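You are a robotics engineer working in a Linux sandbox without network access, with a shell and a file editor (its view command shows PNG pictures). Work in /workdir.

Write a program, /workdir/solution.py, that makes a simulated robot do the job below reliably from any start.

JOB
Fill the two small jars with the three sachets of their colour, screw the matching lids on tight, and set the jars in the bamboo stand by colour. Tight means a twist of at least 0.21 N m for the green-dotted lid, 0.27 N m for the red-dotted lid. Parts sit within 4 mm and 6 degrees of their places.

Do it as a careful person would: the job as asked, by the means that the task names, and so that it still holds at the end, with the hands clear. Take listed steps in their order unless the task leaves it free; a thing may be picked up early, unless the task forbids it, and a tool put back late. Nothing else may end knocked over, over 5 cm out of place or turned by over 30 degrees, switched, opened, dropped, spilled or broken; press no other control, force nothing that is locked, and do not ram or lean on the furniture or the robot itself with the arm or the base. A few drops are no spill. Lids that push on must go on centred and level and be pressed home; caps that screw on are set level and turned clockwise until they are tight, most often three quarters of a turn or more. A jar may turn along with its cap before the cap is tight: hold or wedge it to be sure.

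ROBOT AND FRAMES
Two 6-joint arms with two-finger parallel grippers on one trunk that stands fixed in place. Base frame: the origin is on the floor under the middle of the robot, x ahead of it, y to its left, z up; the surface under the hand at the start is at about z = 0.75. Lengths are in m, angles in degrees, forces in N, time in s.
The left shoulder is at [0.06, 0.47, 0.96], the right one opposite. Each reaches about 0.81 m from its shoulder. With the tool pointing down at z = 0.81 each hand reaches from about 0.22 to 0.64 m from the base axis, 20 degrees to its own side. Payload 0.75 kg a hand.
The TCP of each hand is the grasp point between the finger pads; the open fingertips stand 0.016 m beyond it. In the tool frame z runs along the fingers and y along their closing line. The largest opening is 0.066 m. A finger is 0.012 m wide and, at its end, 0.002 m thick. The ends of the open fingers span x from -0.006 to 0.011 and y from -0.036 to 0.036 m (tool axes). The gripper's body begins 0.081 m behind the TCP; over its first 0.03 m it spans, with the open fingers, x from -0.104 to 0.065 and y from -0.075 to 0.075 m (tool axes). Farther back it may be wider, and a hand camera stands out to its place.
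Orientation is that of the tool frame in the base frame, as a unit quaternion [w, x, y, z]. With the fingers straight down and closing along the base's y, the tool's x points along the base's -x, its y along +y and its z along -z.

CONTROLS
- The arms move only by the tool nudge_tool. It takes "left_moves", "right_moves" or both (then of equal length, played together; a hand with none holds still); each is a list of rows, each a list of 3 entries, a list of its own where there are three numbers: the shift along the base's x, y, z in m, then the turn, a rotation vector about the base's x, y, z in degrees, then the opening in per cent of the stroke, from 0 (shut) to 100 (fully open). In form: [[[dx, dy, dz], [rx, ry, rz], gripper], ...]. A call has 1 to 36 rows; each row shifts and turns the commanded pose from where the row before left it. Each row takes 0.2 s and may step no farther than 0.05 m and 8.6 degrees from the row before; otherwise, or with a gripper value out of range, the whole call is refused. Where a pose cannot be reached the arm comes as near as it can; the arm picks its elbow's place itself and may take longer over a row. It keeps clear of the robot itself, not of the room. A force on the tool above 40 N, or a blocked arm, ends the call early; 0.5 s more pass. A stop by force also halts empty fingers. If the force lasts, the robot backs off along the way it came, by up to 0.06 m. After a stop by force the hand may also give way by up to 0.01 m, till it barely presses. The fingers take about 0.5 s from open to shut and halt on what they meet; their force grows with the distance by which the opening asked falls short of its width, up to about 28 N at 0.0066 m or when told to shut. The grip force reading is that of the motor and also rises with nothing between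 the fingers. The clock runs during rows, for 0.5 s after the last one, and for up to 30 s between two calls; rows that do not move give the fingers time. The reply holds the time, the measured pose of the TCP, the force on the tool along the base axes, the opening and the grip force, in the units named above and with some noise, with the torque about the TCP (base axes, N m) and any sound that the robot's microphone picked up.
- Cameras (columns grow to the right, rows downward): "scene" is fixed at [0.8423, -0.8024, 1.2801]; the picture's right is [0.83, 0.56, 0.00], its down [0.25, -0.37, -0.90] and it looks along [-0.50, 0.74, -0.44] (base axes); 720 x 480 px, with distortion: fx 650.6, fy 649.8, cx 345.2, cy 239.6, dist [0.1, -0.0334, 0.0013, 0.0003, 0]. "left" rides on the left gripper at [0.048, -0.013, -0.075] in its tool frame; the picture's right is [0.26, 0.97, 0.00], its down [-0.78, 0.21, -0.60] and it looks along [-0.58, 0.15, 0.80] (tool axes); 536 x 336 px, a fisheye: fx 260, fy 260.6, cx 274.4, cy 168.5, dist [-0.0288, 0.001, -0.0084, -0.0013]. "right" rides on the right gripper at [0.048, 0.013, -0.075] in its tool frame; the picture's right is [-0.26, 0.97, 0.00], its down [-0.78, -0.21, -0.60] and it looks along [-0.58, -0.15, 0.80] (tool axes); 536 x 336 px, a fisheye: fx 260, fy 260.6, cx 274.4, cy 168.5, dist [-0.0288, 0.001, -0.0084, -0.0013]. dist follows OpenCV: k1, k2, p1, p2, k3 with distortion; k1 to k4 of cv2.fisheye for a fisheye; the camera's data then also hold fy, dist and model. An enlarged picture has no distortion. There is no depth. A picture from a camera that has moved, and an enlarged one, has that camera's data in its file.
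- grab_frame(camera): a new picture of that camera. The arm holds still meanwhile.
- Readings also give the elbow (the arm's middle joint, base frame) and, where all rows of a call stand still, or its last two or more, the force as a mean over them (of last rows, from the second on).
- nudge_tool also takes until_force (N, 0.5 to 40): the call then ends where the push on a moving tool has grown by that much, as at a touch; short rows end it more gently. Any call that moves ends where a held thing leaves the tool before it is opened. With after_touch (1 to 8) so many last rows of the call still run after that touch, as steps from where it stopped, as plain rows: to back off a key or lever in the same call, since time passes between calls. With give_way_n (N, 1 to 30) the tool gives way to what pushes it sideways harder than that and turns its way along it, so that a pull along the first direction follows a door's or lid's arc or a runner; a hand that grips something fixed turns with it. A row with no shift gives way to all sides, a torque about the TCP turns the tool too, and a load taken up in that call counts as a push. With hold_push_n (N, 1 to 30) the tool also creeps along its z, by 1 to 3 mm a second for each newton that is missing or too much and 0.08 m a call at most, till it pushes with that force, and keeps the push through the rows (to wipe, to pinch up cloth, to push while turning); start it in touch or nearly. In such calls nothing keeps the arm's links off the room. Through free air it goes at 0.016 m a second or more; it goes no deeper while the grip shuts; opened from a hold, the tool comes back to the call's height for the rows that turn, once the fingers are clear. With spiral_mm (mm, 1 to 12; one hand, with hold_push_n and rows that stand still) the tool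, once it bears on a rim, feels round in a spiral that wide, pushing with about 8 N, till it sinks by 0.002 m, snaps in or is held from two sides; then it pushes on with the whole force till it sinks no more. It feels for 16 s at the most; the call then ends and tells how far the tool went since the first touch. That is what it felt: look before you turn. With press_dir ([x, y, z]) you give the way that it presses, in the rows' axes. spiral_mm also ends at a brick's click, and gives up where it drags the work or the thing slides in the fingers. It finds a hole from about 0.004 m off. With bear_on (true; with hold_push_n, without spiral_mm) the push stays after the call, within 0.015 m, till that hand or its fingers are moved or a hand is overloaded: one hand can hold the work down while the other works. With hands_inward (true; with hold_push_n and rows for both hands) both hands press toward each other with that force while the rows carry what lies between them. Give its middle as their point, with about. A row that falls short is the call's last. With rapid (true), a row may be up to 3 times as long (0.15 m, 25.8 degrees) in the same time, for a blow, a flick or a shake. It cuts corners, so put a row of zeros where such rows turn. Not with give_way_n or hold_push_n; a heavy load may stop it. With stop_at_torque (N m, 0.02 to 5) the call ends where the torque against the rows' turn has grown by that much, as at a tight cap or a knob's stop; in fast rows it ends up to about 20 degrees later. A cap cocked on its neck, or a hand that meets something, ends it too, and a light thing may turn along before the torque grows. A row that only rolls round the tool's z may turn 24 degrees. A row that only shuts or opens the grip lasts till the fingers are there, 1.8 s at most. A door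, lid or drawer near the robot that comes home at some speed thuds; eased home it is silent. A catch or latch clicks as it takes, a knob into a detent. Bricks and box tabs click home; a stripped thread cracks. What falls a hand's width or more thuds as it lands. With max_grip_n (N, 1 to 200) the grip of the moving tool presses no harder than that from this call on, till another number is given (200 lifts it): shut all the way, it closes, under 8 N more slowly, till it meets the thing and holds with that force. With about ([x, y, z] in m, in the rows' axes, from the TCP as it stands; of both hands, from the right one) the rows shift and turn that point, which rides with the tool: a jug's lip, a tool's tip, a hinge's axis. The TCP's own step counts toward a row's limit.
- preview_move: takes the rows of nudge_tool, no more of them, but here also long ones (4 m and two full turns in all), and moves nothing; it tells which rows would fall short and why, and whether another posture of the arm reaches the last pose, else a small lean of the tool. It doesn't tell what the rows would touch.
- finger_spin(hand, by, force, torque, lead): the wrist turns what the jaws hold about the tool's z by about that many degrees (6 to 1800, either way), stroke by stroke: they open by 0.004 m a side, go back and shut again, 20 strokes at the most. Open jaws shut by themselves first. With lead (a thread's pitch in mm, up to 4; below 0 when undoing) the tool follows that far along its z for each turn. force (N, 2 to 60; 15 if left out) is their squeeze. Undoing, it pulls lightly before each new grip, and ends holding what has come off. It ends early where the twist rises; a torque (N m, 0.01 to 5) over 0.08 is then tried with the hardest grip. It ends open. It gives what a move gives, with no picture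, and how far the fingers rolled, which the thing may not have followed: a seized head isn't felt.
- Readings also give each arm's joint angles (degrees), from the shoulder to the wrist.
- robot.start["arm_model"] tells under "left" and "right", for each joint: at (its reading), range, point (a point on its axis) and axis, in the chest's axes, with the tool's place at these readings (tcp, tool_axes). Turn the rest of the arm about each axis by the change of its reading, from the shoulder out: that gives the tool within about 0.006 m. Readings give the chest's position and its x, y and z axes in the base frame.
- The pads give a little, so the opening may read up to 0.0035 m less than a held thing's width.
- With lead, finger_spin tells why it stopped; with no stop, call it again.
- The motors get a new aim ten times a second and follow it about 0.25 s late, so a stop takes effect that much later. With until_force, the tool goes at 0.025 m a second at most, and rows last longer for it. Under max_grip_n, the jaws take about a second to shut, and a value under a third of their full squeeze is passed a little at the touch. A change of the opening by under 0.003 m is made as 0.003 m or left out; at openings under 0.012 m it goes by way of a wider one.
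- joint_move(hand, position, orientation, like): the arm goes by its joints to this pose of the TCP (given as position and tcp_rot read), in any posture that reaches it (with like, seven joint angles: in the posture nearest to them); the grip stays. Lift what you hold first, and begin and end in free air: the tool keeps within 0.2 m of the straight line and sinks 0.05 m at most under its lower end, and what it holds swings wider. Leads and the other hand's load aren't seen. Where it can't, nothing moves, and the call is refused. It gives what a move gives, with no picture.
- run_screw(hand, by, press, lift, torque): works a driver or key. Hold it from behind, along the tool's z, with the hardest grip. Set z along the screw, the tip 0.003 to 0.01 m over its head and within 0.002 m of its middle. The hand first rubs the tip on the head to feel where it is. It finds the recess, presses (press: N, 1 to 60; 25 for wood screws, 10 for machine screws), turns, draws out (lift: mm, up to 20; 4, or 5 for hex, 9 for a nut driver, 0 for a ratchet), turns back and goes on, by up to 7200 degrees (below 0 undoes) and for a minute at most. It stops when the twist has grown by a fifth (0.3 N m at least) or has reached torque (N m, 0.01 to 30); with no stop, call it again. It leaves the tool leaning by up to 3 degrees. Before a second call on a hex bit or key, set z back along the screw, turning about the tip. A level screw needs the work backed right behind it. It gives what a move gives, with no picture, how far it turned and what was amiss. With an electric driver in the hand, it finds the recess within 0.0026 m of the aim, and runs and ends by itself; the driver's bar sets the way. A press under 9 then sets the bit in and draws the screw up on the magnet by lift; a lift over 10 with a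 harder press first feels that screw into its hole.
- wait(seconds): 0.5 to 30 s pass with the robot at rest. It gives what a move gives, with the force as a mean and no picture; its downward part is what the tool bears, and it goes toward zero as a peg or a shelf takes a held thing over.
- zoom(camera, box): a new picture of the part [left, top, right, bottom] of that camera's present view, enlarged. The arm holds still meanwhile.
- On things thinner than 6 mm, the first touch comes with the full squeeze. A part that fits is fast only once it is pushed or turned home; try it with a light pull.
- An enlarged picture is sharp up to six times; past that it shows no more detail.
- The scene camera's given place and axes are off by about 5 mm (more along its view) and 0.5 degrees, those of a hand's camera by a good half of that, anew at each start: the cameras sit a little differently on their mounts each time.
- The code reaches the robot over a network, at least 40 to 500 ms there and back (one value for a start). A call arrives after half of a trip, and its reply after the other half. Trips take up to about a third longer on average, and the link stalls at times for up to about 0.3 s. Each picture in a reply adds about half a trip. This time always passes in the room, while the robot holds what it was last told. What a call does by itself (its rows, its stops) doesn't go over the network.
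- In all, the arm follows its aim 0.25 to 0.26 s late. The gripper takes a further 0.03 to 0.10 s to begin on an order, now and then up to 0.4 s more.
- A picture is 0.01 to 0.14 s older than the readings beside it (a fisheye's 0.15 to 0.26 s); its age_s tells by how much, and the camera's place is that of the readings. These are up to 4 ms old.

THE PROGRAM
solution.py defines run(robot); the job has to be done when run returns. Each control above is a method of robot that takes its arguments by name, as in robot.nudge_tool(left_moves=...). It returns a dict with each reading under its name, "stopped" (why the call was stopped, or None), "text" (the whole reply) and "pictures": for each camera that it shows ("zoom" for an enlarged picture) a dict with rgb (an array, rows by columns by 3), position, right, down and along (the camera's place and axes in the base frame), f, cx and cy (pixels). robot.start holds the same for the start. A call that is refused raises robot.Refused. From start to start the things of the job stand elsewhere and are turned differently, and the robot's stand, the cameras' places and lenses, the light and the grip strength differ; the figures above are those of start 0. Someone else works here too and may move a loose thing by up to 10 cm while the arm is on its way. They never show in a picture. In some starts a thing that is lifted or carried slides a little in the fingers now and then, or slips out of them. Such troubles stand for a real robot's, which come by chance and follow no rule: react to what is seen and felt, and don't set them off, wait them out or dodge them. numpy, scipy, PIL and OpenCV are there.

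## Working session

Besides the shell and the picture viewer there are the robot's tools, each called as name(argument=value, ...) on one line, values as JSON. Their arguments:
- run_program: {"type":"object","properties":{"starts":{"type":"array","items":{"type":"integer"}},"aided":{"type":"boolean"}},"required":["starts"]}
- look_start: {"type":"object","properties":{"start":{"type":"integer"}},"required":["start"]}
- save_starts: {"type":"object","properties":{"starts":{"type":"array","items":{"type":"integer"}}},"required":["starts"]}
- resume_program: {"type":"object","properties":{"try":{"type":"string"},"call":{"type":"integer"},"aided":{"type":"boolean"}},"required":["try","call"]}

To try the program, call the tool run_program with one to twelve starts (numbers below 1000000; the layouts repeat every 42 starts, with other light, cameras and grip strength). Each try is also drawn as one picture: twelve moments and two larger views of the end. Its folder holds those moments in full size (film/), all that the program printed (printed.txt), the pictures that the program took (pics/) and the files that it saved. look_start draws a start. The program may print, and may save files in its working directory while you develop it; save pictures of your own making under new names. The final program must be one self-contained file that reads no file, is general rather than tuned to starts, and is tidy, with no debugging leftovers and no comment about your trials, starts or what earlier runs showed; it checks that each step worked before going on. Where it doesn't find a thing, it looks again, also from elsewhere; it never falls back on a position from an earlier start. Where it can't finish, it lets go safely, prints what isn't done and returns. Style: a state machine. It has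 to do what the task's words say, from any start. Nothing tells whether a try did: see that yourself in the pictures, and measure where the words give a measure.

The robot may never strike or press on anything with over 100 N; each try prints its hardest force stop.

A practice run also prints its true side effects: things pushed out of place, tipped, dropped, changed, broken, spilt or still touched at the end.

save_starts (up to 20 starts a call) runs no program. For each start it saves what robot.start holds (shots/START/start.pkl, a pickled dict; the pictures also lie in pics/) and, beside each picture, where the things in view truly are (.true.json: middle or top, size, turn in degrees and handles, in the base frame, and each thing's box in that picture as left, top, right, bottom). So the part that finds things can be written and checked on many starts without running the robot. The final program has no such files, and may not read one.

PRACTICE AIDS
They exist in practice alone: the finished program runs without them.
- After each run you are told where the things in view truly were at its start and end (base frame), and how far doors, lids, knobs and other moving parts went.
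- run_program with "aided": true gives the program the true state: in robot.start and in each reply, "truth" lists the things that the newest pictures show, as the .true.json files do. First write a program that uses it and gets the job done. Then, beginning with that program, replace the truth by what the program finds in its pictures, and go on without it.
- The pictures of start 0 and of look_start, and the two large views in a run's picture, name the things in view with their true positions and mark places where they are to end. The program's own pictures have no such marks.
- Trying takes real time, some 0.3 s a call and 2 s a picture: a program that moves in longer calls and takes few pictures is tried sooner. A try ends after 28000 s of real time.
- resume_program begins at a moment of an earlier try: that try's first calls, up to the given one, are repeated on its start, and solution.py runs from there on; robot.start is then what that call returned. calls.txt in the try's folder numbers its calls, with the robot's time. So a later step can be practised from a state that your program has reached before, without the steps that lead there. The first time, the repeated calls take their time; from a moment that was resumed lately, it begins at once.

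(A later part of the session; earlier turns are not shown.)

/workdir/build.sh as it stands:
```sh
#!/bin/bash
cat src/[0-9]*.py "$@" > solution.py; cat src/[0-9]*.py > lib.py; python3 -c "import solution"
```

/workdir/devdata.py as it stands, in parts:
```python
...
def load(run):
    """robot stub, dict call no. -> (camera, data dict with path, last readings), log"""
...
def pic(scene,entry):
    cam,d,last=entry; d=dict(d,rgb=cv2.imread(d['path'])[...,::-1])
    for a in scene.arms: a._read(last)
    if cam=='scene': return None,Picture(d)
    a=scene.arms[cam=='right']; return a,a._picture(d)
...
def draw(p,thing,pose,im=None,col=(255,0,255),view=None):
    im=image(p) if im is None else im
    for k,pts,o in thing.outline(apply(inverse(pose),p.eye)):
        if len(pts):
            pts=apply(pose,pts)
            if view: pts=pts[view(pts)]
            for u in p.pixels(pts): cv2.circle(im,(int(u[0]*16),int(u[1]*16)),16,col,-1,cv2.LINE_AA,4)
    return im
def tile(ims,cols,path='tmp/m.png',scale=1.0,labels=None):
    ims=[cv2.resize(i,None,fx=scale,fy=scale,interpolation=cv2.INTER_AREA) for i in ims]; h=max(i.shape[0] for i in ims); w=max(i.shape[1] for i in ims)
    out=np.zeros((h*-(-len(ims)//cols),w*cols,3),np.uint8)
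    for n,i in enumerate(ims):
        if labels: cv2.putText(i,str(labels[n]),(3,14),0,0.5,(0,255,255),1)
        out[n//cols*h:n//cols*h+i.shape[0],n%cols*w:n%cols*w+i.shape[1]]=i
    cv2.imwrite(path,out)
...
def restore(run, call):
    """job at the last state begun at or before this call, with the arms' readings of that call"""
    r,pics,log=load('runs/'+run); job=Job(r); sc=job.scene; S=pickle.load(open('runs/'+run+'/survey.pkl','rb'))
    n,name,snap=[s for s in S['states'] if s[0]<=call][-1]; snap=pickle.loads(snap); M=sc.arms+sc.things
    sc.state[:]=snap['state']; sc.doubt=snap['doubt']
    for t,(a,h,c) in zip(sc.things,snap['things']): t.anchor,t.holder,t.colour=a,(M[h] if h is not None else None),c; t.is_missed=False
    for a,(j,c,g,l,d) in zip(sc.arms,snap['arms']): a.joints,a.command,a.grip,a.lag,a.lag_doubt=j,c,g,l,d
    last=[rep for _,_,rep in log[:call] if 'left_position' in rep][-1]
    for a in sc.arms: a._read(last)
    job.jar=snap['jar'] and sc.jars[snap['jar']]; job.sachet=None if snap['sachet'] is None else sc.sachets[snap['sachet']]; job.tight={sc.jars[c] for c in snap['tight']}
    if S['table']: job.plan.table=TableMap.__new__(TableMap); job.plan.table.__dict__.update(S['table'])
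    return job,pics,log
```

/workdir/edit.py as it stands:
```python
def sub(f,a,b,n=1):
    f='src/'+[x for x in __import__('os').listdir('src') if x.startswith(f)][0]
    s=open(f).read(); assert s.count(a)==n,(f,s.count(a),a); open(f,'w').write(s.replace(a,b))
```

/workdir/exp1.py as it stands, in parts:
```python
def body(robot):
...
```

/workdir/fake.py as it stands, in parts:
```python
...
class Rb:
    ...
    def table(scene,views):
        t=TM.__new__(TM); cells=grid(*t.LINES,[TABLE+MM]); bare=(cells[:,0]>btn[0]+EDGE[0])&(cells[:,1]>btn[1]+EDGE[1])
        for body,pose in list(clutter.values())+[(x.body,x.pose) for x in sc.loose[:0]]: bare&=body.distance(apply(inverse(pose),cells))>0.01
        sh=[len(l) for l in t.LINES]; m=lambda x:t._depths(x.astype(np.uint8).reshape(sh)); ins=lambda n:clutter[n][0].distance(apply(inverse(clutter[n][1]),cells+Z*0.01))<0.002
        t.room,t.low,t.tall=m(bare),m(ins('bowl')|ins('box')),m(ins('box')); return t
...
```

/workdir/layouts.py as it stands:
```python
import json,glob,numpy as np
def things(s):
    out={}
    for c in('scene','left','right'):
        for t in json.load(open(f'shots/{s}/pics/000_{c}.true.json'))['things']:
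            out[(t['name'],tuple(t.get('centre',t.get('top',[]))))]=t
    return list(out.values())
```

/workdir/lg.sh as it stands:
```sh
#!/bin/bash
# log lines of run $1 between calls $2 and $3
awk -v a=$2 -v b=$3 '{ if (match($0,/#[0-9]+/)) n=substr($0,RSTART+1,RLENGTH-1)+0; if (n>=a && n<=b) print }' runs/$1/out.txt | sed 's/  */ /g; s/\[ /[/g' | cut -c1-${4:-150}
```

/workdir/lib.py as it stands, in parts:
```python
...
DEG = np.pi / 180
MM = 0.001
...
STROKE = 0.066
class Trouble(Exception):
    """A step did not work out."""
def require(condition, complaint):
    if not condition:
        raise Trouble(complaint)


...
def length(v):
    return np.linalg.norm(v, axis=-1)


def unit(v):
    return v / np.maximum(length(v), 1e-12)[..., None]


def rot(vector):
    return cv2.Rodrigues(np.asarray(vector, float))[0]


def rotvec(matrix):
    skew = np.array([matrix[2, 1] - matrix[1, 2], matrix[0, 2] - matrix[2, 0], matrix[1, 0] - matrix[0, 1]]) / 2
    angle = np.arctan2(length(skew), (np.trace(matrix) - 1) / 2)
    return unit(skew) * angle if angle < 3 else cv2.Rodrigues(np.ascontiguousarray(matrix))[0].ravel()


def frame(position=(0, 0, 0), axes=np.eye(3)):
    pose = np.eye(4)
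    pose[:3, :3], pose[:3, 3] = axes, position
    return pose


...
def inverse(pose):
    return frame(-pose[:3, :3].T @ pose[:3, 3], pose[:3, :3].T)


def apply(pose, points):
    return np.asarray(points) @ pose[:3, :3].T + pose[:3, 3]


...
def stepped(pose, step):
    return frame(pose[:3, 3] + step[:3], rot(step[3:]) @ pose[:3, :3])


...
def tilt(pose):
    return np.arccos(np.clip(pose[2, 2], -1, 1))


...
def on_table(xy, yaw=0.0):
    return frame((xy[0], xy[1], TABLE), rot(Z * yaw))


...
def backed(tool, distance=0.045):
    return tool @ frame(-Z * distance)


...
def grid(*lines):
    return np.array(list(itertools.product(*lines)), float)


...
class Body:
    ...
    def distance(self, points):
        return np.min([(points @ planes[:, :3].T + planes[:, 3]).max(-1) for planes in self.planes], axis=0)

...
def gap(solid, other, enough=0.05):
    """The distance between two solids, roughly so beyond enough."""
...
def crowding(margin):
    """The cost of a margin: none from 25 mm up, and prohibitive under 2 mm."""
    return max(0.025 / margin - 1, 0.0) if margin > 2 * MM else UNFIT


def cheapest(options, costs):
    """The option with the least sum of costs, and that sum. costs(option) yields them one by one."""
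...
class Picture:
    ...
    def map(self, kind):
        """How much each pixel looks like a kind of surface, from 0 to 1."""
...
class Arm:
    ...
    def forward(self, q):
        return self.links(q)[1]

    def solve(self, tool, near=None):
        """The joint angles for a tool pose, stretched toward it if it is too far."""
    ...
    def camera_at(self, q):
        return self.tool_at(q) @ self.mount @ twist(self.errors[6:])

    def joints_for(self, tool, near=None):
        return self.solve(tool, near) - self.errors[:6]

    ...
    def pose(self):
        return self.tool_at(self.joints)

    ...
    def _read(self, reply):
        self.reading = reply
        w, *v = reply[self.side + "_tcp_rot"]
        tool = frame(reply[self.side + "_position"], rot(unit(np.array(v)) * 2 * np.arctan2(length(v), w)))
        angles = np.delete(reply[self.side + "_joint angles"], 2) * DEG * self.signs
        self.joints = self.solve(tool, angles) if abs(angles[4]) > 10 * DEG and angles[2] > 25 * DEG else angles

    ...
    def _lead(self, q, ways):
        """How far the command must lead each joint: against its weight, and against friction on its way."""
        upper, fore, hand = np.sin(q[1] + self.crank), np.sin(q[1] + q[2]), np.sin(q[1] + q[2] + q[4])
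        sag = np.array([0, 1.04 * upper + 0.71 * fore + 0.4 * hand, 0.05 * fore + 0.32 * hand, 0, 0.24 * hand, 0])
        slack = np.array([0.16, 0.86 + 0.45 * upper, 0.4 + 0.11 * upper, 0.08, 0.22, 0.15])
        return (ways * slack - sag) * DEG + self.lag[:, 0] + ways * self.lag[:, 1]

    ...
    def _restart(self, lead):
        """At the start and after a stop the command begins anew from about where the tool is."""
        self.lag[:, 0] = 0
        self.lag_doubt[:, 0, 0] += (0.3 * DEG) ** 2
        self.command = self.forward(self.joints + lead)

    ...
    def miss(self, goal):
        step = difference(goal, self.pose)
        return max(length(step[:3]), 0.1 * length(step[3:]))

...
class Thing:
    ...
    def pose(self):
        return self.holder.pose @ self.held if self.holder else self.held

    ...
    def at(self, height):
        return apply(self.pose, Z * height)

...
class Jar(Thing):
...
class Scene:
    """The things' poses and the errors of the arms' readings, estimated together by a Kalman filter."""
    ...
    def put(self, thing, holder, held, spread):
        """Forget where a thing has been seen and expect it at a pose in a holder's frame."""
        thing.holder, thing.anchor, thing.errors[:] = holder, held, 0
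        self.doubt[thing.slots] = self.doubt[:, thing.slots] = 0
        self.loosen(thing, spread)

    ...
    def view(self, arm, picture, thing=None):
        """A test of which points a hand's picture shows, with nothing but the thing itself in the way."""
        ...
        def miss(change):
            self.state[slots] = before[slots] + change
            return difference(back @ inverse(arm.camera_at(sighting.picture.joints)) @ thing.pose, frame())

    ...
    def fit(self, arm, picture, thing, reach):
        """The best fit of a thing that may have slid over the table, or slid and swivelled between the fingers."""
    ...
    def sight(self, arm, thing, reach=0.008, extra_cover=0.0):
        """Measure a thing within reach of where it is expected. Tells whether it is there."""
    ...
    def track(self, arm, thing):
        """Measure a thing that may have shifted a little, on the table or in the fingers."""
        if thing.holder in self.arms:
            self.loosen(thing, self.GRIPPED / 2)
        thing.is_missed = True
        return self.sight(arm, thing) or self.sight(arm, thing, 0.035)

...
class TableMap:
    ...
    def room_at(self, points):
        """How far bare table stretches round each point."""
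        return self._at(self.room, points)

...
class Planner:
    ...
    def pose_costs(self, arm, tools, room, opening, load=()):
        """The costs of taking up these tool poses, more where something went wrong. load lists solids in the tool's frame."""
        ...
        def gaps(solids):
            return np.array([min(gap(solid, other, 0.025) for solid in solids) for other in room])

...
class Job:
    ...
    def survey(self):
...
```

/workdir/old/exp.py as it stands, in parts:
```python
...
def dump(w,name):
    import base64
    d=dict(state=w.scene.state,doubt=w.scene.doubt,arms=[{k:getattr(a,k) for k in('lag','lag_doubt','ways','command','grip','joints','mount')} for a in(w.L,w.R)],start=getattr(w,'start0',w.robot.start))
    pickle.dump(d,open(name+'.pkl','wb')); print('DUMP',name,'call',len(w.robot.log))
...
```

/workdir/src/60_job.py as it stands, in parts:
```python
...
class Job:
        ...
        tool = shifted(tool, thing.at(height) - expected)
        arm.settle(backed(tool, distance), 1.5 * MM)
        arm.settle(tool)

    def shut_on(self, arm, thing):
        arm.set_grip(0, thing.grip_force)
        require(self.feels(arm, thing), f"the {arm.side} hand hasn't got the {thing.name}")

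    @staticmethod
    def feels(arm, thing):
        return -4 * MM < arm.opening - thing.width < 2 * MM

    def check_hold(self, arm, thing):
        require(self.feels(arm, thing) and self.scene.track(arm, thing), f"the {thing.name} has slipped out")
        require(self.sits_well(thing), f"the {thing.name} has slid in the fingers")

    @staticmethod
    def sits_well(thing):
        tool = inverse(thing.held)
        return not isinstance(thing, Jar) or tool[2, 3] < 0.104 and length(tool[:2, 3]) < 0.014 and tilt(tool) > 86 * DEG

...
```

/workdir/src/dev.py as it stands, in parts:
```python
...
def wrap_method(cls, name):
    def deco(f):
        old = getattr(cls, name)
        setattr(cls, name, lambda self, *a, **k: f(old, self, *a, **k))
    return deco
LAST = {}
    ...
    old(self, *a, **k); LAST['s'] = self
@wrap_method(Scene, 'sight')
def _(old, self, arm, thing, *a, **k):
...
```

```bash
cd /workdir && grep -n -B8 "put_jar: the red jar has slipped out" runs/021_start15/out.txt | sed 's/  */ /g' | cut -c1-170 | head -14;  grep -n -B6 "take_jar: the red jar hasn't" runs/019_start4/out.txt | sed 's/  */ /g' | cut -c1-170 | head -9; grep -n -B8 "stand_jar: the red jar has slipped" runs/025_start37/out.txt | sed 's/  */ /g' | cut -c1-170 | head -12; cat runs/022*/out.txt | sed 's/  */ /g' | cut -c1-170 | grep -i -E "slip|trouble|left the" | head
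```

```text
203- #371 settle r 1 calls [ 0. -0.5 0.4] [-0.1 0. -0.1] q [ 48. 38. 135. -29. -78. 4.]
204- #373 touch r [-0.9 -2.4 -3.6] [-0.3 0.3 -0.2] F [1.6, 1.1, -6.3]
205- #374 sight r red jar OK cov 0.62 odd 0.6 saw [0.8 1.3 1. ] now [315.9 -84.1 21.9] y71 t0.5 ERR [ 5.1 -1.6 -0.1] tilt 0/0.5
206-#374 choose_step red jar t 634 open 66.0 57.2
207-#374 put_jar red jar t 634 open 66.0 57.2
208- #376 sight r red jar OK cov 0.61 odd 0.2 saw [ 0.6 -0.2 -0.2] now [315.8 -84.3 21.9] y71 t0.3 ERR [ 5. -1.6 -0.1] tilt 0/0.3
209- #378 sight r red jar NO cov 0.00 odd -1.0 saw [10. 4.7 1.7] now [ 506.5 -186.7 49.2] y26 t4.1 ERR [ 9.5 -1.4 47. ] tilt 5/4.1
210- #379 sight r red jar NO cov 0.17 odd -1.0 saw [ 7.3 -9.8 -23.9] now [ 506.5 -186.7 49.2] y26 t4.1 ERR [ 9.5 -1.3 47. ] tilt 5/4.1
211:put_jar: the red jar has slipped out
281- #484 sight r stand OK cov 1.00 odd 1.2 saw [-0.1 0.1 -0.5] now [396. -90. 0.] y28 t0.1 ERR [-1. -2. 0.] tilt 0/0.1
282- #487 sight r red jar OK cov 0.72 odd 1.2 saw [0.8 0.2 1.2] now [ 495.8 -268.4 0.1] y18 t0.0 ERR [-3.2 -3.3 0.1] tilt 0/0.0
283- #489 settle r 2 calls [-0.1 -0.4 -0.7] [-0.2 -0.2 -0.1] q [ 25. 38. 142. 1. -85. 3.]
284- #493 settle r 4 calls [-0.5 0.7 -0.2] [-0.1 -0.1 0.1] q [ 25. 40. 133. 0. -78. 3.]
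285- #495 touch r [-0.8 -0.3 0.4] [-0. -0. -0.] F [-1.9, -0.6, 0.7]
286- #496 sight r red jar NO cov 0.00 odd -1.0 saw [-0.4 1.7 -0.7] now [ 495.1 -267.9 25.8] y25 t0.1 ERR [-2.9 -3.9 25.8] tilt 0/0.1
287:take_jar: the red jar hasn't come along
263- #501 touch r [-2.1 -0.4 -4.8] [-0.2 0.5 0.1] F [2.3, 0.3, -7.3]
264- #502 sight r red jar OK cov 0.62 odd 0.6 saw [-0.5 0.3 -1.3] now [ 506.6 -361.4 18.9] y14 t0.8 ERR [ 7.6 -0.4 -0.1] tilt 1/0.8
265-#502 choose_step red jar t 989 open 65.9 56.5
266-#502 put_jar red jar t 989 open 65.9 56.5
267- #504 sight r red jar OK cov 0.64 odd 0.3 saw [-0.1 0. 0.6] now [ 506.2 -361.5 18.7] y14 t1.1 ERR [ 7.5 -0.5 -0.3] tilt 1/1.1
268-#504 stand_jar red jar t 992 open 65.9 56.5
269- #506 sight r red jar NO cov 0.20 odd -1.0 saw [ 7.2 5.2 -5.5] now [ 495.9 -108.9 44.1] y54 t0.4 ERR [10.3 8. 21.1] tilt 11/0.4
270- #507 sight r red jar NO cov 0.31 odd -1.0 saw [-12. -27.1 -13.9] now [ 495.8 -108.9 44.1] y54 t0.5 ERR [10.4 8. 21.1] tilt 11/0.5
271:stand_jar: the red jar has slipped out
```

```bash
cd /workdir && cat runs/023_*/out.txt runs/025_*/out.txt | grep " settle " | awk '{print $3,$4}' | sort | uniq -c | awk '{printf "%s%s:%s ", $2,$3,$1}'; echo; grep -E " settle . (8|9) calls" runs/023_*/out.txt runs/025_*/out.txt runs/028_start[12589]/out.txt | sed 's/  */ /g; s/runs.//; s/.out.txt://' | cut -c1-140 | head -50; cat fake.py | head -90
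```

```text
l0:61 l1:175 l2:98 l3:75 l4:30 l5:24 l6:14 l7:7 l8:3 l9:3 r0:33 r1:299 r2:132 r3:78 r4:41 r5:27 r6:10 r7:7 r8:1 r9:6 
023_start15 #188 settle r 9 calls [-0.6 -0.1 -1.7] [0. 0.3 0.2] q [ 31. 41. 121. -29. -68. 8.]
023_start15 #446 settle l 8 calls [0.1 0. 0.5] [ 0.1 -0.3 0. ] q [-58. 46. 107. 27. -58. -11.]
023_start15 #601 settle r 9 calls [ 0.6 -0.3 1.3] [-0. -0.2 -0.3] q [ 46. 40. 128. -40. -75. 7.]
023_start22 #543 settle r 9 calls [0.6 0. 2.2] [ 0.2 -0.5 -0.3] q [ 42. 41. 128. -36. -75. 6.]
023_start23 #370 settle r 9 calls [-2.3 1.3 -0.1] [-0.3 -0.1 0.5] q [ 33. 37. 137. -36. -80. 2.]
023_start24 #229 settle l 8 calls [-0.2 0.2 -0.9] [ 0.2 -0. -0.1] q [-42. 36. 87. -58. 36. 90.]
023_start26 #145 settle l 9 calls [ 0.1 0.2 -0.5] [-0. -0.2 0. ] q [-40. 41. 78. -56. 45. 88.]
023_start26 #402 settle r 9 calls [ 0.5 -1.2 0.5] [-0. -0. -0.] q [ 36. 39. 134. -37. -78. 5.]
025_start28 #85 settle r 8 calls [-0.5 0.5 0. ] [-0.2 -0. 0.2] q [-30. 40. 134. -72. -81. 4.]
025_start28 #191 settle l 9 calls [ 0.2 -0.5 0.7] [-0.3 -0. -0.2] q [-44. 28. 93. -34. 39. 63.]
025_start30 #257 settle r 9 calls [-0.1 0.1 0.5] [-0.1 0. -0. ] q [-20. 37. 140. -65. -84. 3.]
025_start30 #307 settle l 8 calls [0.4 0.4 0.3] [-0. -0. 0.1] q [-67. 15. 90. 31. 30. -80.]
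025_start30 #429 settle l 9 calls [-0.4 -0.4 -1.1] [0.2 0.2 0.1] q [-66. 8. 102. 50. 26. -98.]
028_start1 #246 settle r 9 calls [ 0.4 -1.6 0.1] [ 0. 0.2 -0.3] q [ 44. 58. 75. 45. -43. -29.]
028_start1 #475 settle l 8 calls [-0.9 -0.3 0.3] [ 0. 0.1 -0.1] q [-43. 57. 79. 67. -64. -41.]
028_start2 #86 settle r 9 calls [ 1.1 -0.5 0.4] [ 0.1 -0.1 -0.3] q [ 2. 39. 136. -22. -79. 3.]
028_start5 #174 settle r 9 calls [ 0.5 -0.3 1.3] [ 0. -0.1 -0.1] q [ 27. 48. 102. -13. -55. 9.]
028_start5 #517 settle r 9 calls [0.4 0.7 3.3] [ 0.1 -0.6 0.3] q [ 30. 39. 134. -39. -79. 6.]
028_start9 #173 settle r 9 calls [-0.4 0.3 -0.3] [ 0.2 0.1 -0.1] q [ 39. 41. 126. 12. -74. -5.]
"""Kinematic dry run of the job against the true layouts: logic, planning time and clearances."""
import lib, sys, time, pickle
from lib import *
from layouts import things
np.set_printoptions(suppress=True,linewidth=220,precision=1)
def pz(p): return '%s y%.0f' % (np.round(p[:3, 3] * 1000 - [0, 0, 750]), heading(p[:3, 0]) / DEG)
class Rb:
    class Refused(Exception): pass
def world(s):
    T=things(s); d={t['name']:t for t in T}; b=d.get('kitchen scale tare button')
    btn=np.array(b['centre'][:2]) if b else np.array(d['kitchen scale']['centre'][:2])-[0.083,0.06]
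    clutter={'box':(Body(block((0.215,0.28,0.37))),on_table(btn+[0.084,0.372],-2*DEG)),'scale':(Body(block((0.22,0.17,0.02))),on_table(btn+[0.083,0.06],3*DEG)),
             'bowl':(Body(cylinder(0.075,0.068)),on_table(btn+[0.073,-0.37]))}
    return T,d,btn,clutter
def carry(c):
    c=np.array(c+[Z*0]*2); d=length(np.diff(c,axis=0)); d*=d<0.06; return d.sum(),d@(c[1:,2]>0.83)
def dry(s,verbose=False,swap=False,hook=None):
    T,d,btn,clutter=world(s); r=Rb(); r.start=pickle.load(open(f'shots/{s}/start.pkl','rb')); job=Job(r); sc=job.scene
    jars=[t for t in T if t['name']=='small jar']; jars.sort(key=lambda t:t['centre'][1],reverse=swap)
    true={sc.stand:d['bamboo jar stand'],sc.rack:d['sachet rack'],sc.lids['green']:d['green-dotted lid'],sc.lids['red']:d['red-dotted lid'],sc.jars['green']:jars[0],sc.jars['red']:jars[1]}
    carried=[]; worst={}; state=['']; rows=[0]; twisted=[0]; trace=[]
    for arm in sc.arms:
        arm.reading=dict(arm.reading)
        def follow(path,touching=False,arm=arm):
            rows[0]+=len(path)+6
            for q in path:
                so=arm.solids(q); so+=[(t.body,so[0][1]@t.held) for t in sc.held_by(arm)]
                for t in sc.held_by(arm):
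                    if isinstance(t,Jar): carried.append((so[0][1]@t.held)[:3,3])
                for n,c in clutter.items():
                    g=min(gap(x,c) for x in so)
                    if g<worst.get(n,(1,))[0]: worst[n]=(g,state[0],arm.side)+((pz(so[0][1]),np.round(q/DEG),pz(arm.pose),pz(arm.tool_at(path[-1]))) if verbose else ())
                if not path: continue
                m=min((q-arm.LOW).min(),(arm.HIGH-q).min())
                if m<0: print('   LIMIT',state[0],arm.side,q/DEG); break
            if path: arm.joints=path[-1]
        def send(poses,arm=arm,**k):
            q=arm.solve(poses[-1],arm.joints); dq=q[5]-arm.joints[5]; arm.joints=np.r_[arm.joints[:5],q[5]]; twisted[0]+=max(dq,0); rows[0]+=3
            arm.reading['right_wrist_torque']=[0,0,0.09+max(0,twisted[0]/DEG-350)*0.02]
        def set_grip(w,force=200,arm=arm):
            arm.reading[arm.side+'_opening']=min(w,0.066) if w else 0.006 if force<10 else 0.058; rows[0]+=5; arm.grip=w/0.00066
        arm.follow,arm.send,arm.set_grip=follow,send,set_grip; arm.look=lambda arm=arm: None
    def sight(arm,th,reach=0,extra=0):
        sh=sc.shown(arm,th)[1] if th not in sc.sachets else 1
        if sh<0.25 and verbose: print('      not shown',arm.side,th.name,round(sh,2))
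        th.is_missed&=sh<0.25
        return sh>=0.25
    job.sticks_out=lambda lo,hi: lo>0.135
    sc.sight=sight; sc.sight_fingertips=lambda arm: True
    def search(arm,ths):
        for lookout in list(job.plan.lookouts(arm))[:2]:
            if all(t.found for t in ths) and arm is job.left: return
            job.scout.travel(arm,lookout)
            for t in ths: sc.put_down(t,on_table(true[t]['centre'],true[t]['yaw']*DEG)); t.is_missed=False
    job.scout.search=search
    def colours(arm):
        for i,x in enumerate(sc.sachets): x.colour='green' if i in(0,3,4) else 'red'
    job.scout.read_colours=colours
    def table(scene,views):
        t=TM.__new__(TM); cells=grid(*t.LINES,[TABLE+MM]); bare=(cells[:,0]>btn[0]+EDGE[0])&(cells[:,1]>btn[1]+EDGE[1])
        for body,pose in list(clutter.values())+[(x.body,x.pose) for x in sc.loose[:0]]: bare&=body.distance(apply(inverse(pose),cells))>0.01
        sh=[len(l) for l in t.LINES]; m=lambda x:t._depths(x.astype(np.uint8).reshape(sh)); ins=lambda n:clutter[n][0].distance(apply(inverse(clutter[n][1]),cells+Z*0.01))<0.002
        t.room,t.low,t.tall=m(bare),m(ins('bowl')|ins('box')),m(ins('box')); return t
    lib.TableMap=table
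    st=job.survey; slow=0; t0=time.process_time()
    for n in range(80):
        state[0]=st.__name__; t=time.process_time()
        if st.__name__=='set_lid': twisted[0]=0
        if hook: hook(job,st)
        try: nx=st()
        except Trouble as e: print(s,'TROUBLE',st.__name__,e); break
        dt=time.process_time()-t; slow=max(slow,dt)
        if st.__name__ in('take_jar','put_jar','steady_jar','stand_jar'): trace.append(st.__name__[:3]+job.jar.colour[0].upper())
        if verbose: print(st.__name__,job.jar and job.jar.name,'%.1fs'%dt,job.jar and pz(job.jar.pose),'L',np.round(job.left.joints/DEG),'R',np.round(job.right.joints/DEG))
        st=nx
        if st is None: job.finish(); break
    print(s,'done' if not job.unplaced() else 'FAIL',' '.join(trace),'cpu %.0f slowest %.1f sim %.0f'%(time.process_time()-t0,slow,rows[0]*0.2),'carry %.1f hi %.2f'%carry(carried),{k:(round(v[0]*1000),)+v[1:] for k,v in worst.items() if v[0]<0.012},flush=True)
    return job
EDGE=(-0.305,-0.495); TM=TableMap
if __name__=='__main__':
    for s in sys.argv[2:]: dry(int(s),'v' in sys.argv[1],'s' in sys.argv[1])
```

```bash
cd /workdir && cat > an83.py <<'E'
# offline tuning of the lag filter
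from devdata import *
import sys,re
D=[]
for run in sorted(sum((glob.glob('runs/%s_*'%a) for a in ('023','025')),[])):
    r,pics,log=load(run); sc=Scene(r); txt=open(run+'/out.txt').read()
    touch={int(x) for x in re.findall(r'#(\d+) (?:touch|dip)',txt)}; seq={a:[] for a in sc.arms}; bad=False
    for i,(n,k,rep) in enumerate(log):
        if n!='nudge_tool': continue
        a=sc.arms['right_moves' in k]; before=a.joints; C=[]
        for s,t,g in k[a.side+'_moves']:
            a.command=stepped(a.command,np.r_[s,np.array(t)*DEG]); C.append(a.command)
        for b in sc.arms: b._read(rep)
        if rep['stopped']: break
        if len(C)<4 or len(C)==36 or i+1 in touch or abs(a.joints[4])<15*DEG or 'max_grip_n' in k: seq[a].append((a.joints-before,None,None,None,None)); continue
        held,rest=a.solve(C[-2],a.joints),a.solve(C[-1],a.joints); d=held-rest
        slack=a._lead(a.joints,np.ones(6))-a._lead(a.joints,0); ways=np.where(np.abs(d)>0.5*slack,np.sign(d),0); ways[3:]=0
        seq[a].append((a.joints-before,ways,held-a.joints-a._lead(a.joints,ways),len(C)==4,a.joints))
    D+=list(seq.values())
pickle.dump(D,open('tmp/lag.pkl','wb'))
def ev(q0=0.04,m0=0.003,q1=0,m1=0,R=0.12,s0=(0.05,0.2,0.1)):
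    E=[[],[],[]]
    for seq in D:
        lag=np.zeros((3,2)); P=np.array([np.diag([0.3*DEG,s*DEG])**2 for s in s0])
        for moved,ways,y,trim,q in seq:
            P[:,0,0]+=(q0*DEG)**2+(m0*length(moved))**2; P[:,1,1]+=((q1*DEG)**2+(m1*length(moved))**2)*(np.array(s0)/0.2)**2
            if ways is None: continue
            for j in np.flatnonzero(ways):
                h=np.array([1,ways[j]]); e=y[j]-h@lag[j]; g=P[j]@h/(h@P[j]@h+(R*DEG)**2)
                lag[j]+=g*np.clip(e,-DEG,DEG); P[j]-=np.outer(g,h@P[j])
                if trim: E[j].append(e/DEG)
    return ' '.join('%.3f/%.2f'%(np.sqrt(np.mean(np.square(e))),np.percentile(np.abs(e),98)) for e in E)
print('now',ev())
for kw in (dict(m1=0.001),dict(m1=0.002),dict(q1=0.03),dict(q1=0.03,m1=0.001),dict(q1=0.06,m1=0.002),dict(q0=0.02),dict(q0=0.02,m0=0.0015),dict(q0=0.01,m0=0.001),dict(q0=0.02,m0=0.0015,m1=0.001),dict(q0=0.02,m0=0.0015,q1=0.03,m1=0.001),dict(q0=0.08)): print(kw,ev(**kw))
E
python3 an83.py
```

```text
now 0.131/0.36 0.205/0.55 0.228/0.69
{'m1': 0.001} 0.132/0.35 0.212/0.57 0.234/0.69
{'m1': 0.002} 0.134/0.35 0.220/0.59 0.242/0.70
{'q1': 0.03} 0.131/0.35 0.211/0.56 0.231/0.69
{'q1': 0.03, 'm1': 0.001} 0.133/0.35 0.215/0.57 0.236/0.69
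{'q1': 0.06, 'm1': 0.002} 0.135/0.35 0.226/0.62 0.244/0.71
{'q0': 0.02} 0.131/0.36 0.205/0.55 0.228/0.70
{'q0': 0.02, 'm0': 0.0015} 0.129/0.34 0.205/0.55 0.224/0.67
{'q0': 0.01, 'm0': 0.001} 0.129/0.32 0.206/0.55 0.222/0.64
{'q0': 0.02, 'm0': 0.0015, 'm1': 0.001} 0.131/0.32 0.217/0.57 0.234/0.67
{'q0': 0.02, 'm0': 0.0015, 'q1': 0.03, 'm1': 0.001} 0.131/0.32 0.222/0.60 0.236/0.67
{'q0': 0.08} 0.131/0.36 0.208/0.56 0.232/0.69
```

```bash
cd /workdir && for r in 023 025 028; do for d in runs/${r}_*; do awk '/^#[0-9]+ /{ if (n) printf "%s%d ", s, n; n=0; s=substr($2,1,3)} / dip /{n++} END{printf "| "}' $d/out.txt; done; echo; done; ./lg.sh 028_start6 362 400 150 | grep -v "slim tea\|lid \[\|rack \[" | head -50
```

```text
set1 set8 set1 sta1 sta1 | set8 set1 set7 sta1 sta1 | set3 set3 sta1 sta1 | set3 set3 sta1 sta1 | set4 set2 sta1 sta1 | set1 set1 sta1 sta1 | set4 set8 set4 sta1 sta1 | set3 set3 sta1 sta1 | set7 set3 sta1 sta1 | set3 set1 sta3 sta1 | 
set1 set1 sta1 sta1 | set1 set1 sta1 sta1 | set1 set1 sta1 sta1 | set1 set1 sta1 sta1 | set1 set1 sta1 sta1 | set2 set1 sta1 sta1 | set1 set2 sta1 sta1 | set1 set1 sta1 sta1 | set1 set1 sta1 sta1 | set1 set1 | set1 set1 sta1 sta1 | set1 set1 sta3 sta1 | 
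set1 set1 sta1 sta1 | set1 set1 sta1 sta1 | | set2 | set1 set1 sta1 sta1 sta1 | set1 | set1 set1 sta1 sta1 | set1 | 
 #363 touch r [1.1 -0.8 -1.9] [-0.2 0.1 -0.3] F [4.0, 0.6, -4.4]
 #364 sight r red jar OK cov 0.69 odd -1.0 saw [-1.2 0.7 0.5] now [301. -209.8 23.4] y82 t0.3 ERR [-0.7 5.1 -0.6] tilt 0/0.3
#364 choose_step red jar t 654 open 65.9 56.8
#364 put_jar red jar t 654 open 65.9 56.8
 #365 sight r red jar OK cov 0.69 odd -1.0 saw [-0. 0.1 0.2] now [300.9 -209.8 23.6] y82 t0.3 ERR [-0.7 5.2 -0.4] tilt 0/0.3
HOOK ('put_jar', 3, 'slip', ['0.5'])
 DROP at [381. -276.1 52.2] y55 t0.3
 #370 sight r red jar NO cov 0.00 odd -1.0 saw [0. 0.6 -2.6] now [492.5 -350.3 53.2] y23 t4.8 ERR [8.3 9.4 52. ] tilt 4/4.8
 #371 sight r red jar NO cov 0.27 odd -1.0 saw [-4.4 5.3 -32.1] now [492.5 -350.3 53.2] y23 t4.8 ERR [8.3 9.3 52. ] tilt 4/4.8
put_jar: the red jar has slipped out
 TRUE bamboo jar stand [491. -218. 12.] 44.0 0
 TRUE small jar [492. -487. 67.] 179.0 0
 TRUE small jar [479. -362. 68.] 72.0 4
#372 recover red jar t 671 open 65.9 58.1
 #373 sight r red jar NO cov 0.00 odd -1.0 saw [-13.6 -5.7 -7.7] now [492.5 -350.4 53.1] y23 t4.8 ERR [8.4 9.3 51.8] tilt 4/4.8
 #374 sight r red jar OK cov 0.22 odd -1.0 saw [-7.8 -1. -32.8] now [550.7 -346.7 37.9] y17 t6.9 ERR [64.9 19.7 36.4] tilt 4/6.9
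 #376 settle r 1 calls [-0.3 0.5 1.1] [0.4 -0.1 0.1] q [-1. 28. 145. -90. -83. 12.]
recover: the right arm was stopped: stopped in row 5 (right hand): the force on the tool passed its limit at 42 N (the readings are from after the sto
 TRUE bamboo jar stand [491. -218. 12.] 44.0 0
 TRUE small jar [492. -487. 67.] 179.0 0
 TRUE small jar [291. -276. 79.] 143.0 17
#378 recover red jar t 680 open 65.9 55.1
 #379 sight r red jar NO cov 0.14 odd -1.0 saw [-2.6 4.8 -2.4] now [306.6 -206.7 17.6] y82 t2.3 ERR [13.4 67.9 5.6] tilt 17/2.3
 #380 sight r red jar OK cov 0.73 odd -1.0 saw [-19.8 -85.3 -2.8] now [287.3 -291.4 14.7] y98 t17.1 ERR [0.1 3.9 -0.2] tilt 17/17.1
recover: the right arm was stopped: row 9 (row 9: joint 5 at its end (1 is at the shoulder); short by 0.01 m and 3.0 degrees)
 TRUE bamboo jar stand [491. -218. 12.] 44.0 0
 TRUE small jar [492. -487. 67.] 179.0 0
 TRUE small jar [303. -224. 91.] 130.0 1
#382 recover red jar t 684 open 65.9 54.9
 #383 sight r red jar OK cov 0.70 odd -1.0 saw [-2.4 -0.5 -0.2] now [303.1 -221.1 23.7] y85 t1.2 ERR [-0.3 4.3 -0.3] tilt 1/1.2
recover: the right arm was stopped: row 1 (row 1: joint 5 at its end (1 is at the shoulder); short by 0.011 m and 3.0 degrees)
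 TRUE bamboo jar stand [491. -218. 12.] 44.0 0
 TRUE small jar [492. -487. 67.] 179.0 0
 TRUE small jar [303. -222. 90.] 129.0 1
#385 recover red jar t 685 open 65.9 54.9
 #386 sight r red jar OK cov 0.72 odd -1.0 saw [-1.2 -0.4 0. ] now [303.1 -219. 23.7] y85 t1.1 ERR [-0.2 4.2 0.7] tilt 1/1.1
recover: the right arm was stopped: row 1 (row 1: joint 5 at its end (1 is at the shoulder); short by 0.012 m and 3.0 degrees)
 TRUE bamboo jar stand [491. -218. 12.] 44.0 0
 TRUE small jar [492. -487. 67.] 179.0 0
 TRUE small jar [303. -221. 89.] 129.0 2
#388 recover red jar t 686 open 65.9 54.9
 #389 sight r red jar OK cov 0.73 odd -1.0 saw [-1.1 -0.5 0.2] now [301.7 -217.9 22.4] y84 t1.6 ERR [-0.9 5. 0.4] tilt 2/1.6
recover: the right arm was stopped: row 1 (row 1: joint 5 at its end (1 is at the shoulder); short by 0.01 m and 2.0 degrees)
 TRUE bamboo jar stand [491. -218. 12.] 44.0 0
 TRUE small jar [492. -487. 67.] 179.0 0
 TRUE small jar [302. -221. 89.] 129.0 2
#391 recover red jar t 688 open 65.9 54.9
 #392 sight r red jar OK cov 0.70 odd -1.0 saw [-0.9 -0. 0.4] now [301.5 -217.7 22.6] y84 t1.5 ERR [-0.2 5.1 0.6] tilt 2/1.5
recover: the right arm was stopped: row 1 (row 1: joint 5 at its end (1 is at the shoulder); short by 0.009 m and 2.0 degrees)
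 TRUE bamboo jar stand [491. -218. 12.] 44.0 0
```

```bash
cd /workdir && cat > tmp/e1.py <<'E'
from edit import sub
# --- arm
sub('20', '''    def _restart(self, lead):
        """At the start and after a stop the command begins anew from about where the tool is."""
        self.lag[:, 0] = 0
        self.lag_doubt[:, 0, 0] += (0.3 * DEG) ** 2
        self.command = self.forward(self.joints + lead)
''', '''    def _restart(self, lead):
        """At the start and after a stop the command begins anew from about where the tool is."""
        self.lag[:, 0] = 0
        self.lag_doubt[:, 0, 0] += (0.3 * DEG) ** 2
        self.command = self.forward(self.joints + lead)

    def _anchor(self):
        """Rows are relative, and one that falls short leaves the command unknown. Set it outright."""
        self._restart(self._lead(self.joints, 0))
        spin = rotvec(self.command[:3, :3]) / 2
        self.robot.joint_move(hand=self.side, position=self.command[:3, 3].tolist(), like=self.reading[self.side + "_joint angles"],
                              orientation=np.r_[np.cos(length(spin)), unit(spin) * np.sin(length(spin))].tolist())
''')
sub('20', '''            short = [name for name in reply if "out of reach" in name]
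            if reply["stopped"] or short:
                self._restart(0 if reply["stopped"] else self._lead(self.joints, 0))
                raise Trouble(f"the {self.side} arm was stopped: {reply['stopped'] or reply[short[0]]}")
''', '''            if reply["stopped"]:
                self._restart(0)
                raise Trouble(f"the {self.side} arm was stopped: {reply['stopped']}")
            for name in reply:
                if "out of reach" in name:
                    self._anchor()
                    raise Trouble(f"the {self.side} arm fell short in {reply[name]}")
''')
sub('20', '''        for goal in path + path[-1:] * 2:
''', '''        for goal in self._paced(path) + path[-1:] * 2:
''')
sub('20', '''    def follow(self, path, touching=False):
''', '''    def _paced(self, path):
        """A path with shorter rows where the wrist is nearly straight, since there the robot can't follow long ones."""
        rows = [self.joints]
        for q in path:
            extra = int(abs(q[4] - rows[-1][4]) / (2.5 * DEG)) * (min(abs(q[4]), abs(rows[-1][4])) < 10 * DEG)
            rows += list(np.linspace(rows[-1], q, extra + 2)[1:])
        return rows[1:]

    def follow(self, path, touching=False):
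''')
sub('20', '''            moving = np.abs(goal - q) > self.LEAST_STEP
''', '''            goal = np.clip(goal, self.LOW, self.HIGH)
            moving = np.abs(goal - q) > self.LEAST_STEP
''')
sub('20', '''        for _ in range(8):
            if self.miss(goal) < within:
                return
            self.follow([self.joints + 0.9 * (self.joints_for(goal, self.joints) - self.joints)])
        require(self.miss(goal) < within + 2 * MM, f"the {self.side} hand doesn't get to its aim")
''', '''        for late in range(-4, 9):
            if self.miss(goal) < within + max(late, 0) * 0.4 * MM:
                return
            if late > 0 and self.miss(goal) > 7 * MM:
                break
            self.follow([self.joints + 0.9 * (self.joints_for(goal, self.joints) - self.joints)])
        raise Trouble(f"the {self.side} hand doesn't get to its aim")
''')
# --- scene
sub('40', '''        return max(sightings, key=lambda sighting: sighting.cover)
''', '''        for sighting in sightings:
            sighting.cover *= thing.body.distance(apply(inverse(sighting.pose), apply(hand, Z * 0.008))) < 0.01
        return max(sightings, key=lambda sighting: sighting.cover)
''')
sub('40', "self.sight(arm, thing) or self.sight(arm, thing, 0.035)", "self.sight(arm, thing) or self.sight(arm, thing, 0.035, 0.1)")
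# --- plans
sub('50', '''        heights = min(start[2, 3], goal[2, 3]) + np.arange(0, 0.32, 0.03)
''', '''        is_caught = load and gaps(ends[0][2:]).min() < MM
        heights = (start[2, 3] + 0.025 if is_caught else min(start[2, 3], goal[2, 3])) + np.arange(0, 0.32, 0.03)
''')
sub('50', '''    def easiest(self, jars):
''', '''    def way_down(self, jar):
        """The nearest tool pose at which a badly held jar can be let go: on the bare table and nearly upright."""
        room, lean = self.room(jar), min(tilt(jar.pose), 8 * DEG)
        axes = rot(unit(np.cross(jar.pose[:3, 2], Z)) * (tilt(jar.pose) - lean)) @ jar.pose[:3, :3]

        def place(x, y, yaw):
            return frame(on_table(jar.at(0))[:3, 3] + (x, y, Jar.RADIUS * lean), rot(Z * yaw) @ axes)

        def costs(option):
            yield 2 * option.any() + length(option * (30, 30, 3))
            foot = place(*option)
            yield 2 * (self.table.room_at(foot[:3, 3]) < Jar.RADIUS) + 30 * (self.table.room_at(foot[:3, 3]) < -0.02)
            yield sum(crowding(2 * gap((jar.body, foot), other) + 0.005) for other in room)
            tool = foot @ inverse(jar.held)
            yield from self.pose_costs(self.right, [tool, backed(tool)], room, STROKE)

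        line = np.arange(-8, 9) * 0.02
        best, _ = cheapest(grid(line, line, np.arange(-2, 3) * 25 * DEG), costs)
        return (jar.taken_from if best is None else place(*best)) @ inverse(jar.held)

    def easiest(self, jars):
''')
# --- scout
sub('55', '''        if scene.track(arm, thing):
            return True
        scene.put(thing, arm, thing.held @ frame(-Z * 0.03 * isinstance(thing, Jar)), scene.GRIPPED * 4)
        return any(''', '''        if thing.fits(arm) and scene.track(arm, thing):
            return True
        if isinstance(thing, Jar):
            scene.put(thing, arm, thing.held @ frame(Z * (inverse(thing.held)[2, 3] - 0.12)), scene.GRIPPED * 4)
        return any(''')
sub('30', '''    def misreading(self, eye):
''', '''    def fits(self, arm):
        """Whether a shut hand's opening is the thing's width."""
        return -4 * MM < arm.opening - self.width < 2 * MM

    def misreading(self, eye):
''')
E
PYTHONPATH=. python3 tmp/e1.py && cat edit.py && python3 - <<'E'
import re
s=open('/workdir/src/60_job.py').read()
s=s.replace('''    @staticmethod
    def feels(arm, thing):
        return -4 * MM < arm.opening - thing.width < 2 * MM

''','')
s=re.sub(r'self\.feels\(([\w.]+), ([\w.]+)\)',r'\2.fits(\1)',s)
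open('/workdir/src/60_job.py','w').write(s)
E
grep -n "fits(" src/60_job.py; python3 - <<'E'
import pickle
s=pickle.load(open('/workdir/runs/028_start4/start.pkl','rb')); print(s['arm_model']['right']['range'], s['arm_model']['left']['range'])
E
```

```text
def sub(f,a,b,n=1):
    f='src/'+[x for x in __import__('os').listdir('src') if x.startswith(f)][0]
    s=open(f).read(); assert s.count(a)==n,(f,s.count(a),a); open(f,'w').write(s.replace(a,b))
69:        require(thing.fits(arm), f"the {arm.side} hand hasn't got the {thing.name}")
72:        require(thing.fits(arm) and self.scene.track(arm, thing), f"the {thing.name} has slipped out")
211:        require(self.sachet.fits(left), "the sachet hasn't come along")
226:        require(sachet.fits(left), "the sachet has slipped out")
232:            require(sachet.fits(left) and scene.track(right, sachet), "the sachet isn't seen over the jar")
261:        require(jar.fits(right) and scene.track(right, jar), f"the {jar.name} has slipped out")
284:        require(jar.fits(right) and self.scene.track(right, jar), f"the {jar.name} has slipped out")
411:                if not sachet.fits(self.left):
[[-175.0, 175.0], [-104.0, 70.0], [0.0, 0.0], [2.0, 178.0], [-175.0, 175.0], [-105.0, 126.0], [-175.0, 175.0]] [[-175.0, 175.0], [-104.0, 70.0], [0.0, 0.0], [2.0, 178.0], [-175.0, 175.0], [-105.0, 126.0], [-175.0, 175.0]]
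```

```bash
cd /workdir && cat > tmp/e2.py <<'E'
from edit import sub
sub('40', "self.sight(arm, thing, 0.035, 0.1)", "self.sight(arm, thing, 0.035, 0.15 * isinstance(thing, Jar))")
s=open('src/dev.py').read()
s=s.replace('''@wrap_method(Scene, 'sight')''','''@wrap_method(Scene, 'fit')
def _(old, self, *a, **k):
    LAST['s'] = old(self, *a, **k); return LAST['s']
@wrap_method(Scene, 'sight')''',1)
open('src/dev.py','w').write(s)
E
PYTHONPATH=. python3 tmp/e2.py && ./build.sh && cat > an84.py <<'E'
# wide in-hand fits on logged pictures
from devdata import *
import sys
ims=[];lab=[]
for a in sys.argv[1:]:
    run,ids=a.split(':')
    for i in map(int,ids.split(',')):
        job,pics,log=restore(run,i); sc=job.scene; arm,p=pic(sc,pics[i]); jar=job.jar
        s=sc.fit(arm,p,jar,0.035)
        T=log[i-1][2].get('truth'); T=T.get('things',T) if isinstance(T,dict) else T
        t=min((t for t in T if t['name']=='small jar'),key=lambda t:length(np.array(t['centre'])-jar.at(0.067)),default=None)
        print(run,i,'cov %.2f'%s.cover,'err',t and (apply(s.pose,Z*0.067)-t['centre'])*1000,'tilt %.0f'%(tilt(s.pose)/DEG),t and t['tilt'],'slid',t and (jar.at(0.067)-t['centre'])*1000)
        ims.append(draw(p,jar,s.pose,view=sc.view(arm,p,jar))); lab.append('%s %d'%(run[4:],i))
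tile(ims,4,scale=0.55,labels=lab)
E
python3 an84.py 028_start6:371,374 028_start3:170,175 025_start37:507 025_start33:247 028_start5:606 025_start28:90
```

```text
028_start6 371 cov 0.32 err [28.5 20.5 32.7] tilt 17 4 slid [ 8.3  9.3 51.9]
028_start6 374 cov 0.30 err [25.1 20.  32.5] tilt 18 4 slid [ 8.4  8.9 51.9]
028_start3 170 cov 0.53 err [31.8 -5.5 36.6] tilt 10 14 slid [32.  -5.5 36.3]
028_start3 175 cov 0.60 err [32.2 -5.4 37. ] tilt 11 14 slid [32.2 -5.5 36.9]
025_start37 507 cov 0.75 err [ 8.3 -0.7  1.1] tilt 11 11 slid [10.4  8.  21.1]
025_start33 247 cov 0.73 err [2.3 0.5 0.3] tilt 10 10 slid [ 1.8 -4.5  2.4]
028_start5 606 cov 0.94 err [0.7 0.5 0.1] tilt 6 6 slid [ 5.3  8.5 29.8]
025_start28 90 cov 0.81 err [ 1.  -0.4 -0.2] tilt 22 21 slid [ 1.  -0.4 -0.1]
```

View /workdir/tmp/m.png

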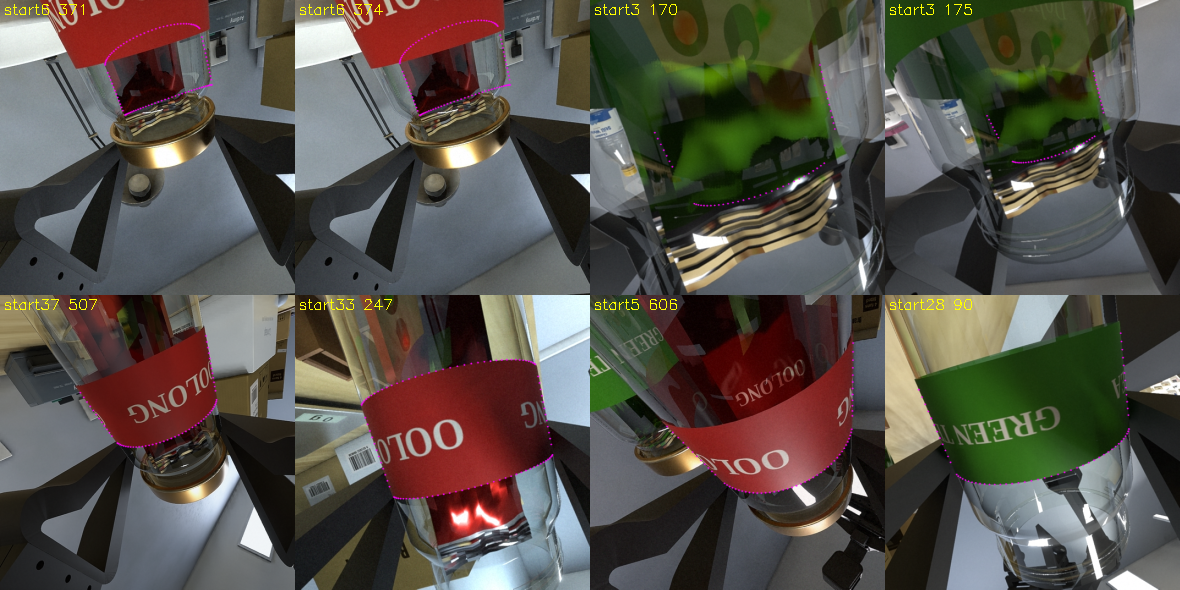

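```bash
cd /workdir && cat > an85.py <<'E'
# best covers of true in-hand jar fits
from devdata import *
import sys
C={'left':[],'right':[]}
for run in sorted(sum((glob.glob('runs/%s_*'%a) for a in sys.argv[1:]),[])):
    S=pickle.load(open(run+'/survey.pkl','rb')); cache={}
    for call,side,name,before,pose,cam,ok in S['seen']:
        if 'jar' not in name or not ok or before[2,3]<0.76: continue
        job,pics,log=restore(run[5:],call); sc=job.scene; jar=sc.jars[name.split()[0]]
        arm,p=pic(sc,pics[call]); p.pose=cam
        fix=arm.camera_at(p.joints)@inverse(cam); p.pose=fix@cam
        sc.put(jar,job.right,inverse(job.right.pose)@fix@before,sc.GRIPPED)
        if sc.lids[jar.colour].holder is not jar and jar in job.tight: pass
        s=sc.fit(arm,p,jar,0.008); C[side].append((round(s.cover,2),run[5:],call))
for k,v in C.items(): v.sort(); print(k,len(v),np.percentile([x[0] for x in v],[5,25,50]).round(2).tolist(),v[:8])
E
time python3 an85.py 025
```

```text
left 73 [0.64, 0.71, 0.76] [(np.float64(0.57), '025_start28', 219), (np.float64(0.58), '025_start28', 196), (np.float64(0.62), '025_start34', 144), (np.float64(0.63), '025_start37', 218), (np.float64(0.64), '025_start35', 209), (np.float64(0.64), '025_start39', 96), (np.float64(0.65), '025_start35', 139), (np.float64(0.67), '025_start34', 123)]
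right 328 [0.61, 0.67, 0.73] [(np.float64(0.42), '025_start39', 464), (np.float64(0.47), '025_start28', 263), (np.float64(0.48), '025_start33', 538), (np.float64(0.48), '025_start39', 473), (np.float64(0.48), '025_start39', 475), (np.float64(0.53), '025_start37', 161), (np.float64(0.56), '025_start33', 555), (np.float64(0.59), '025_start30', 339)]
real	1m40.562s
user	1m38.763s
sys	0m1.054s
```

```bash
cd /workdir && python3 an84.py 025_start39:464,473,475 025_start28:263 025_start33:538,555 025_start37:161 025_start30:339
```

```text
025_start39 464 cov 0.72 err [4.6 4.1 0.4] tilt 1 1 slid [6.5 5.2 3.9]
025_start39 473 cov 0.66 err [5.3 3.9 0.5] tilt 0 1 slid [7.2 5.  4. ]
025_start39 475 cov 0.66 err [4.9 3.5 1. ] tilt 1 1 slid [6.9 4.6 4.5]
025_start28 263 cov 0.66 err [ 0.9  0.2 -0. ] tilt 23 23 slid [1.  0.1 0. ]
025_start33 538 cov 0.58 err [2.  2.6 0. ] tilt 1 2 slid [1.9 2.7 0.1]
025_start33 555 cov 0.55 err [2.6 2.5 0.3] tilt 0 0 slid [2.3 2.6 0.2]
025_start37 161 cov 0.55 err [ 7.7 -0.5  0.3] tilt 1 0 slid [ 7.6 -0.5  0.2]
025_start30 339 cov 0.61 err [-1.5  0.4  1.7] tilt 0 1 slid [-1.5  0.4  1.7]
```

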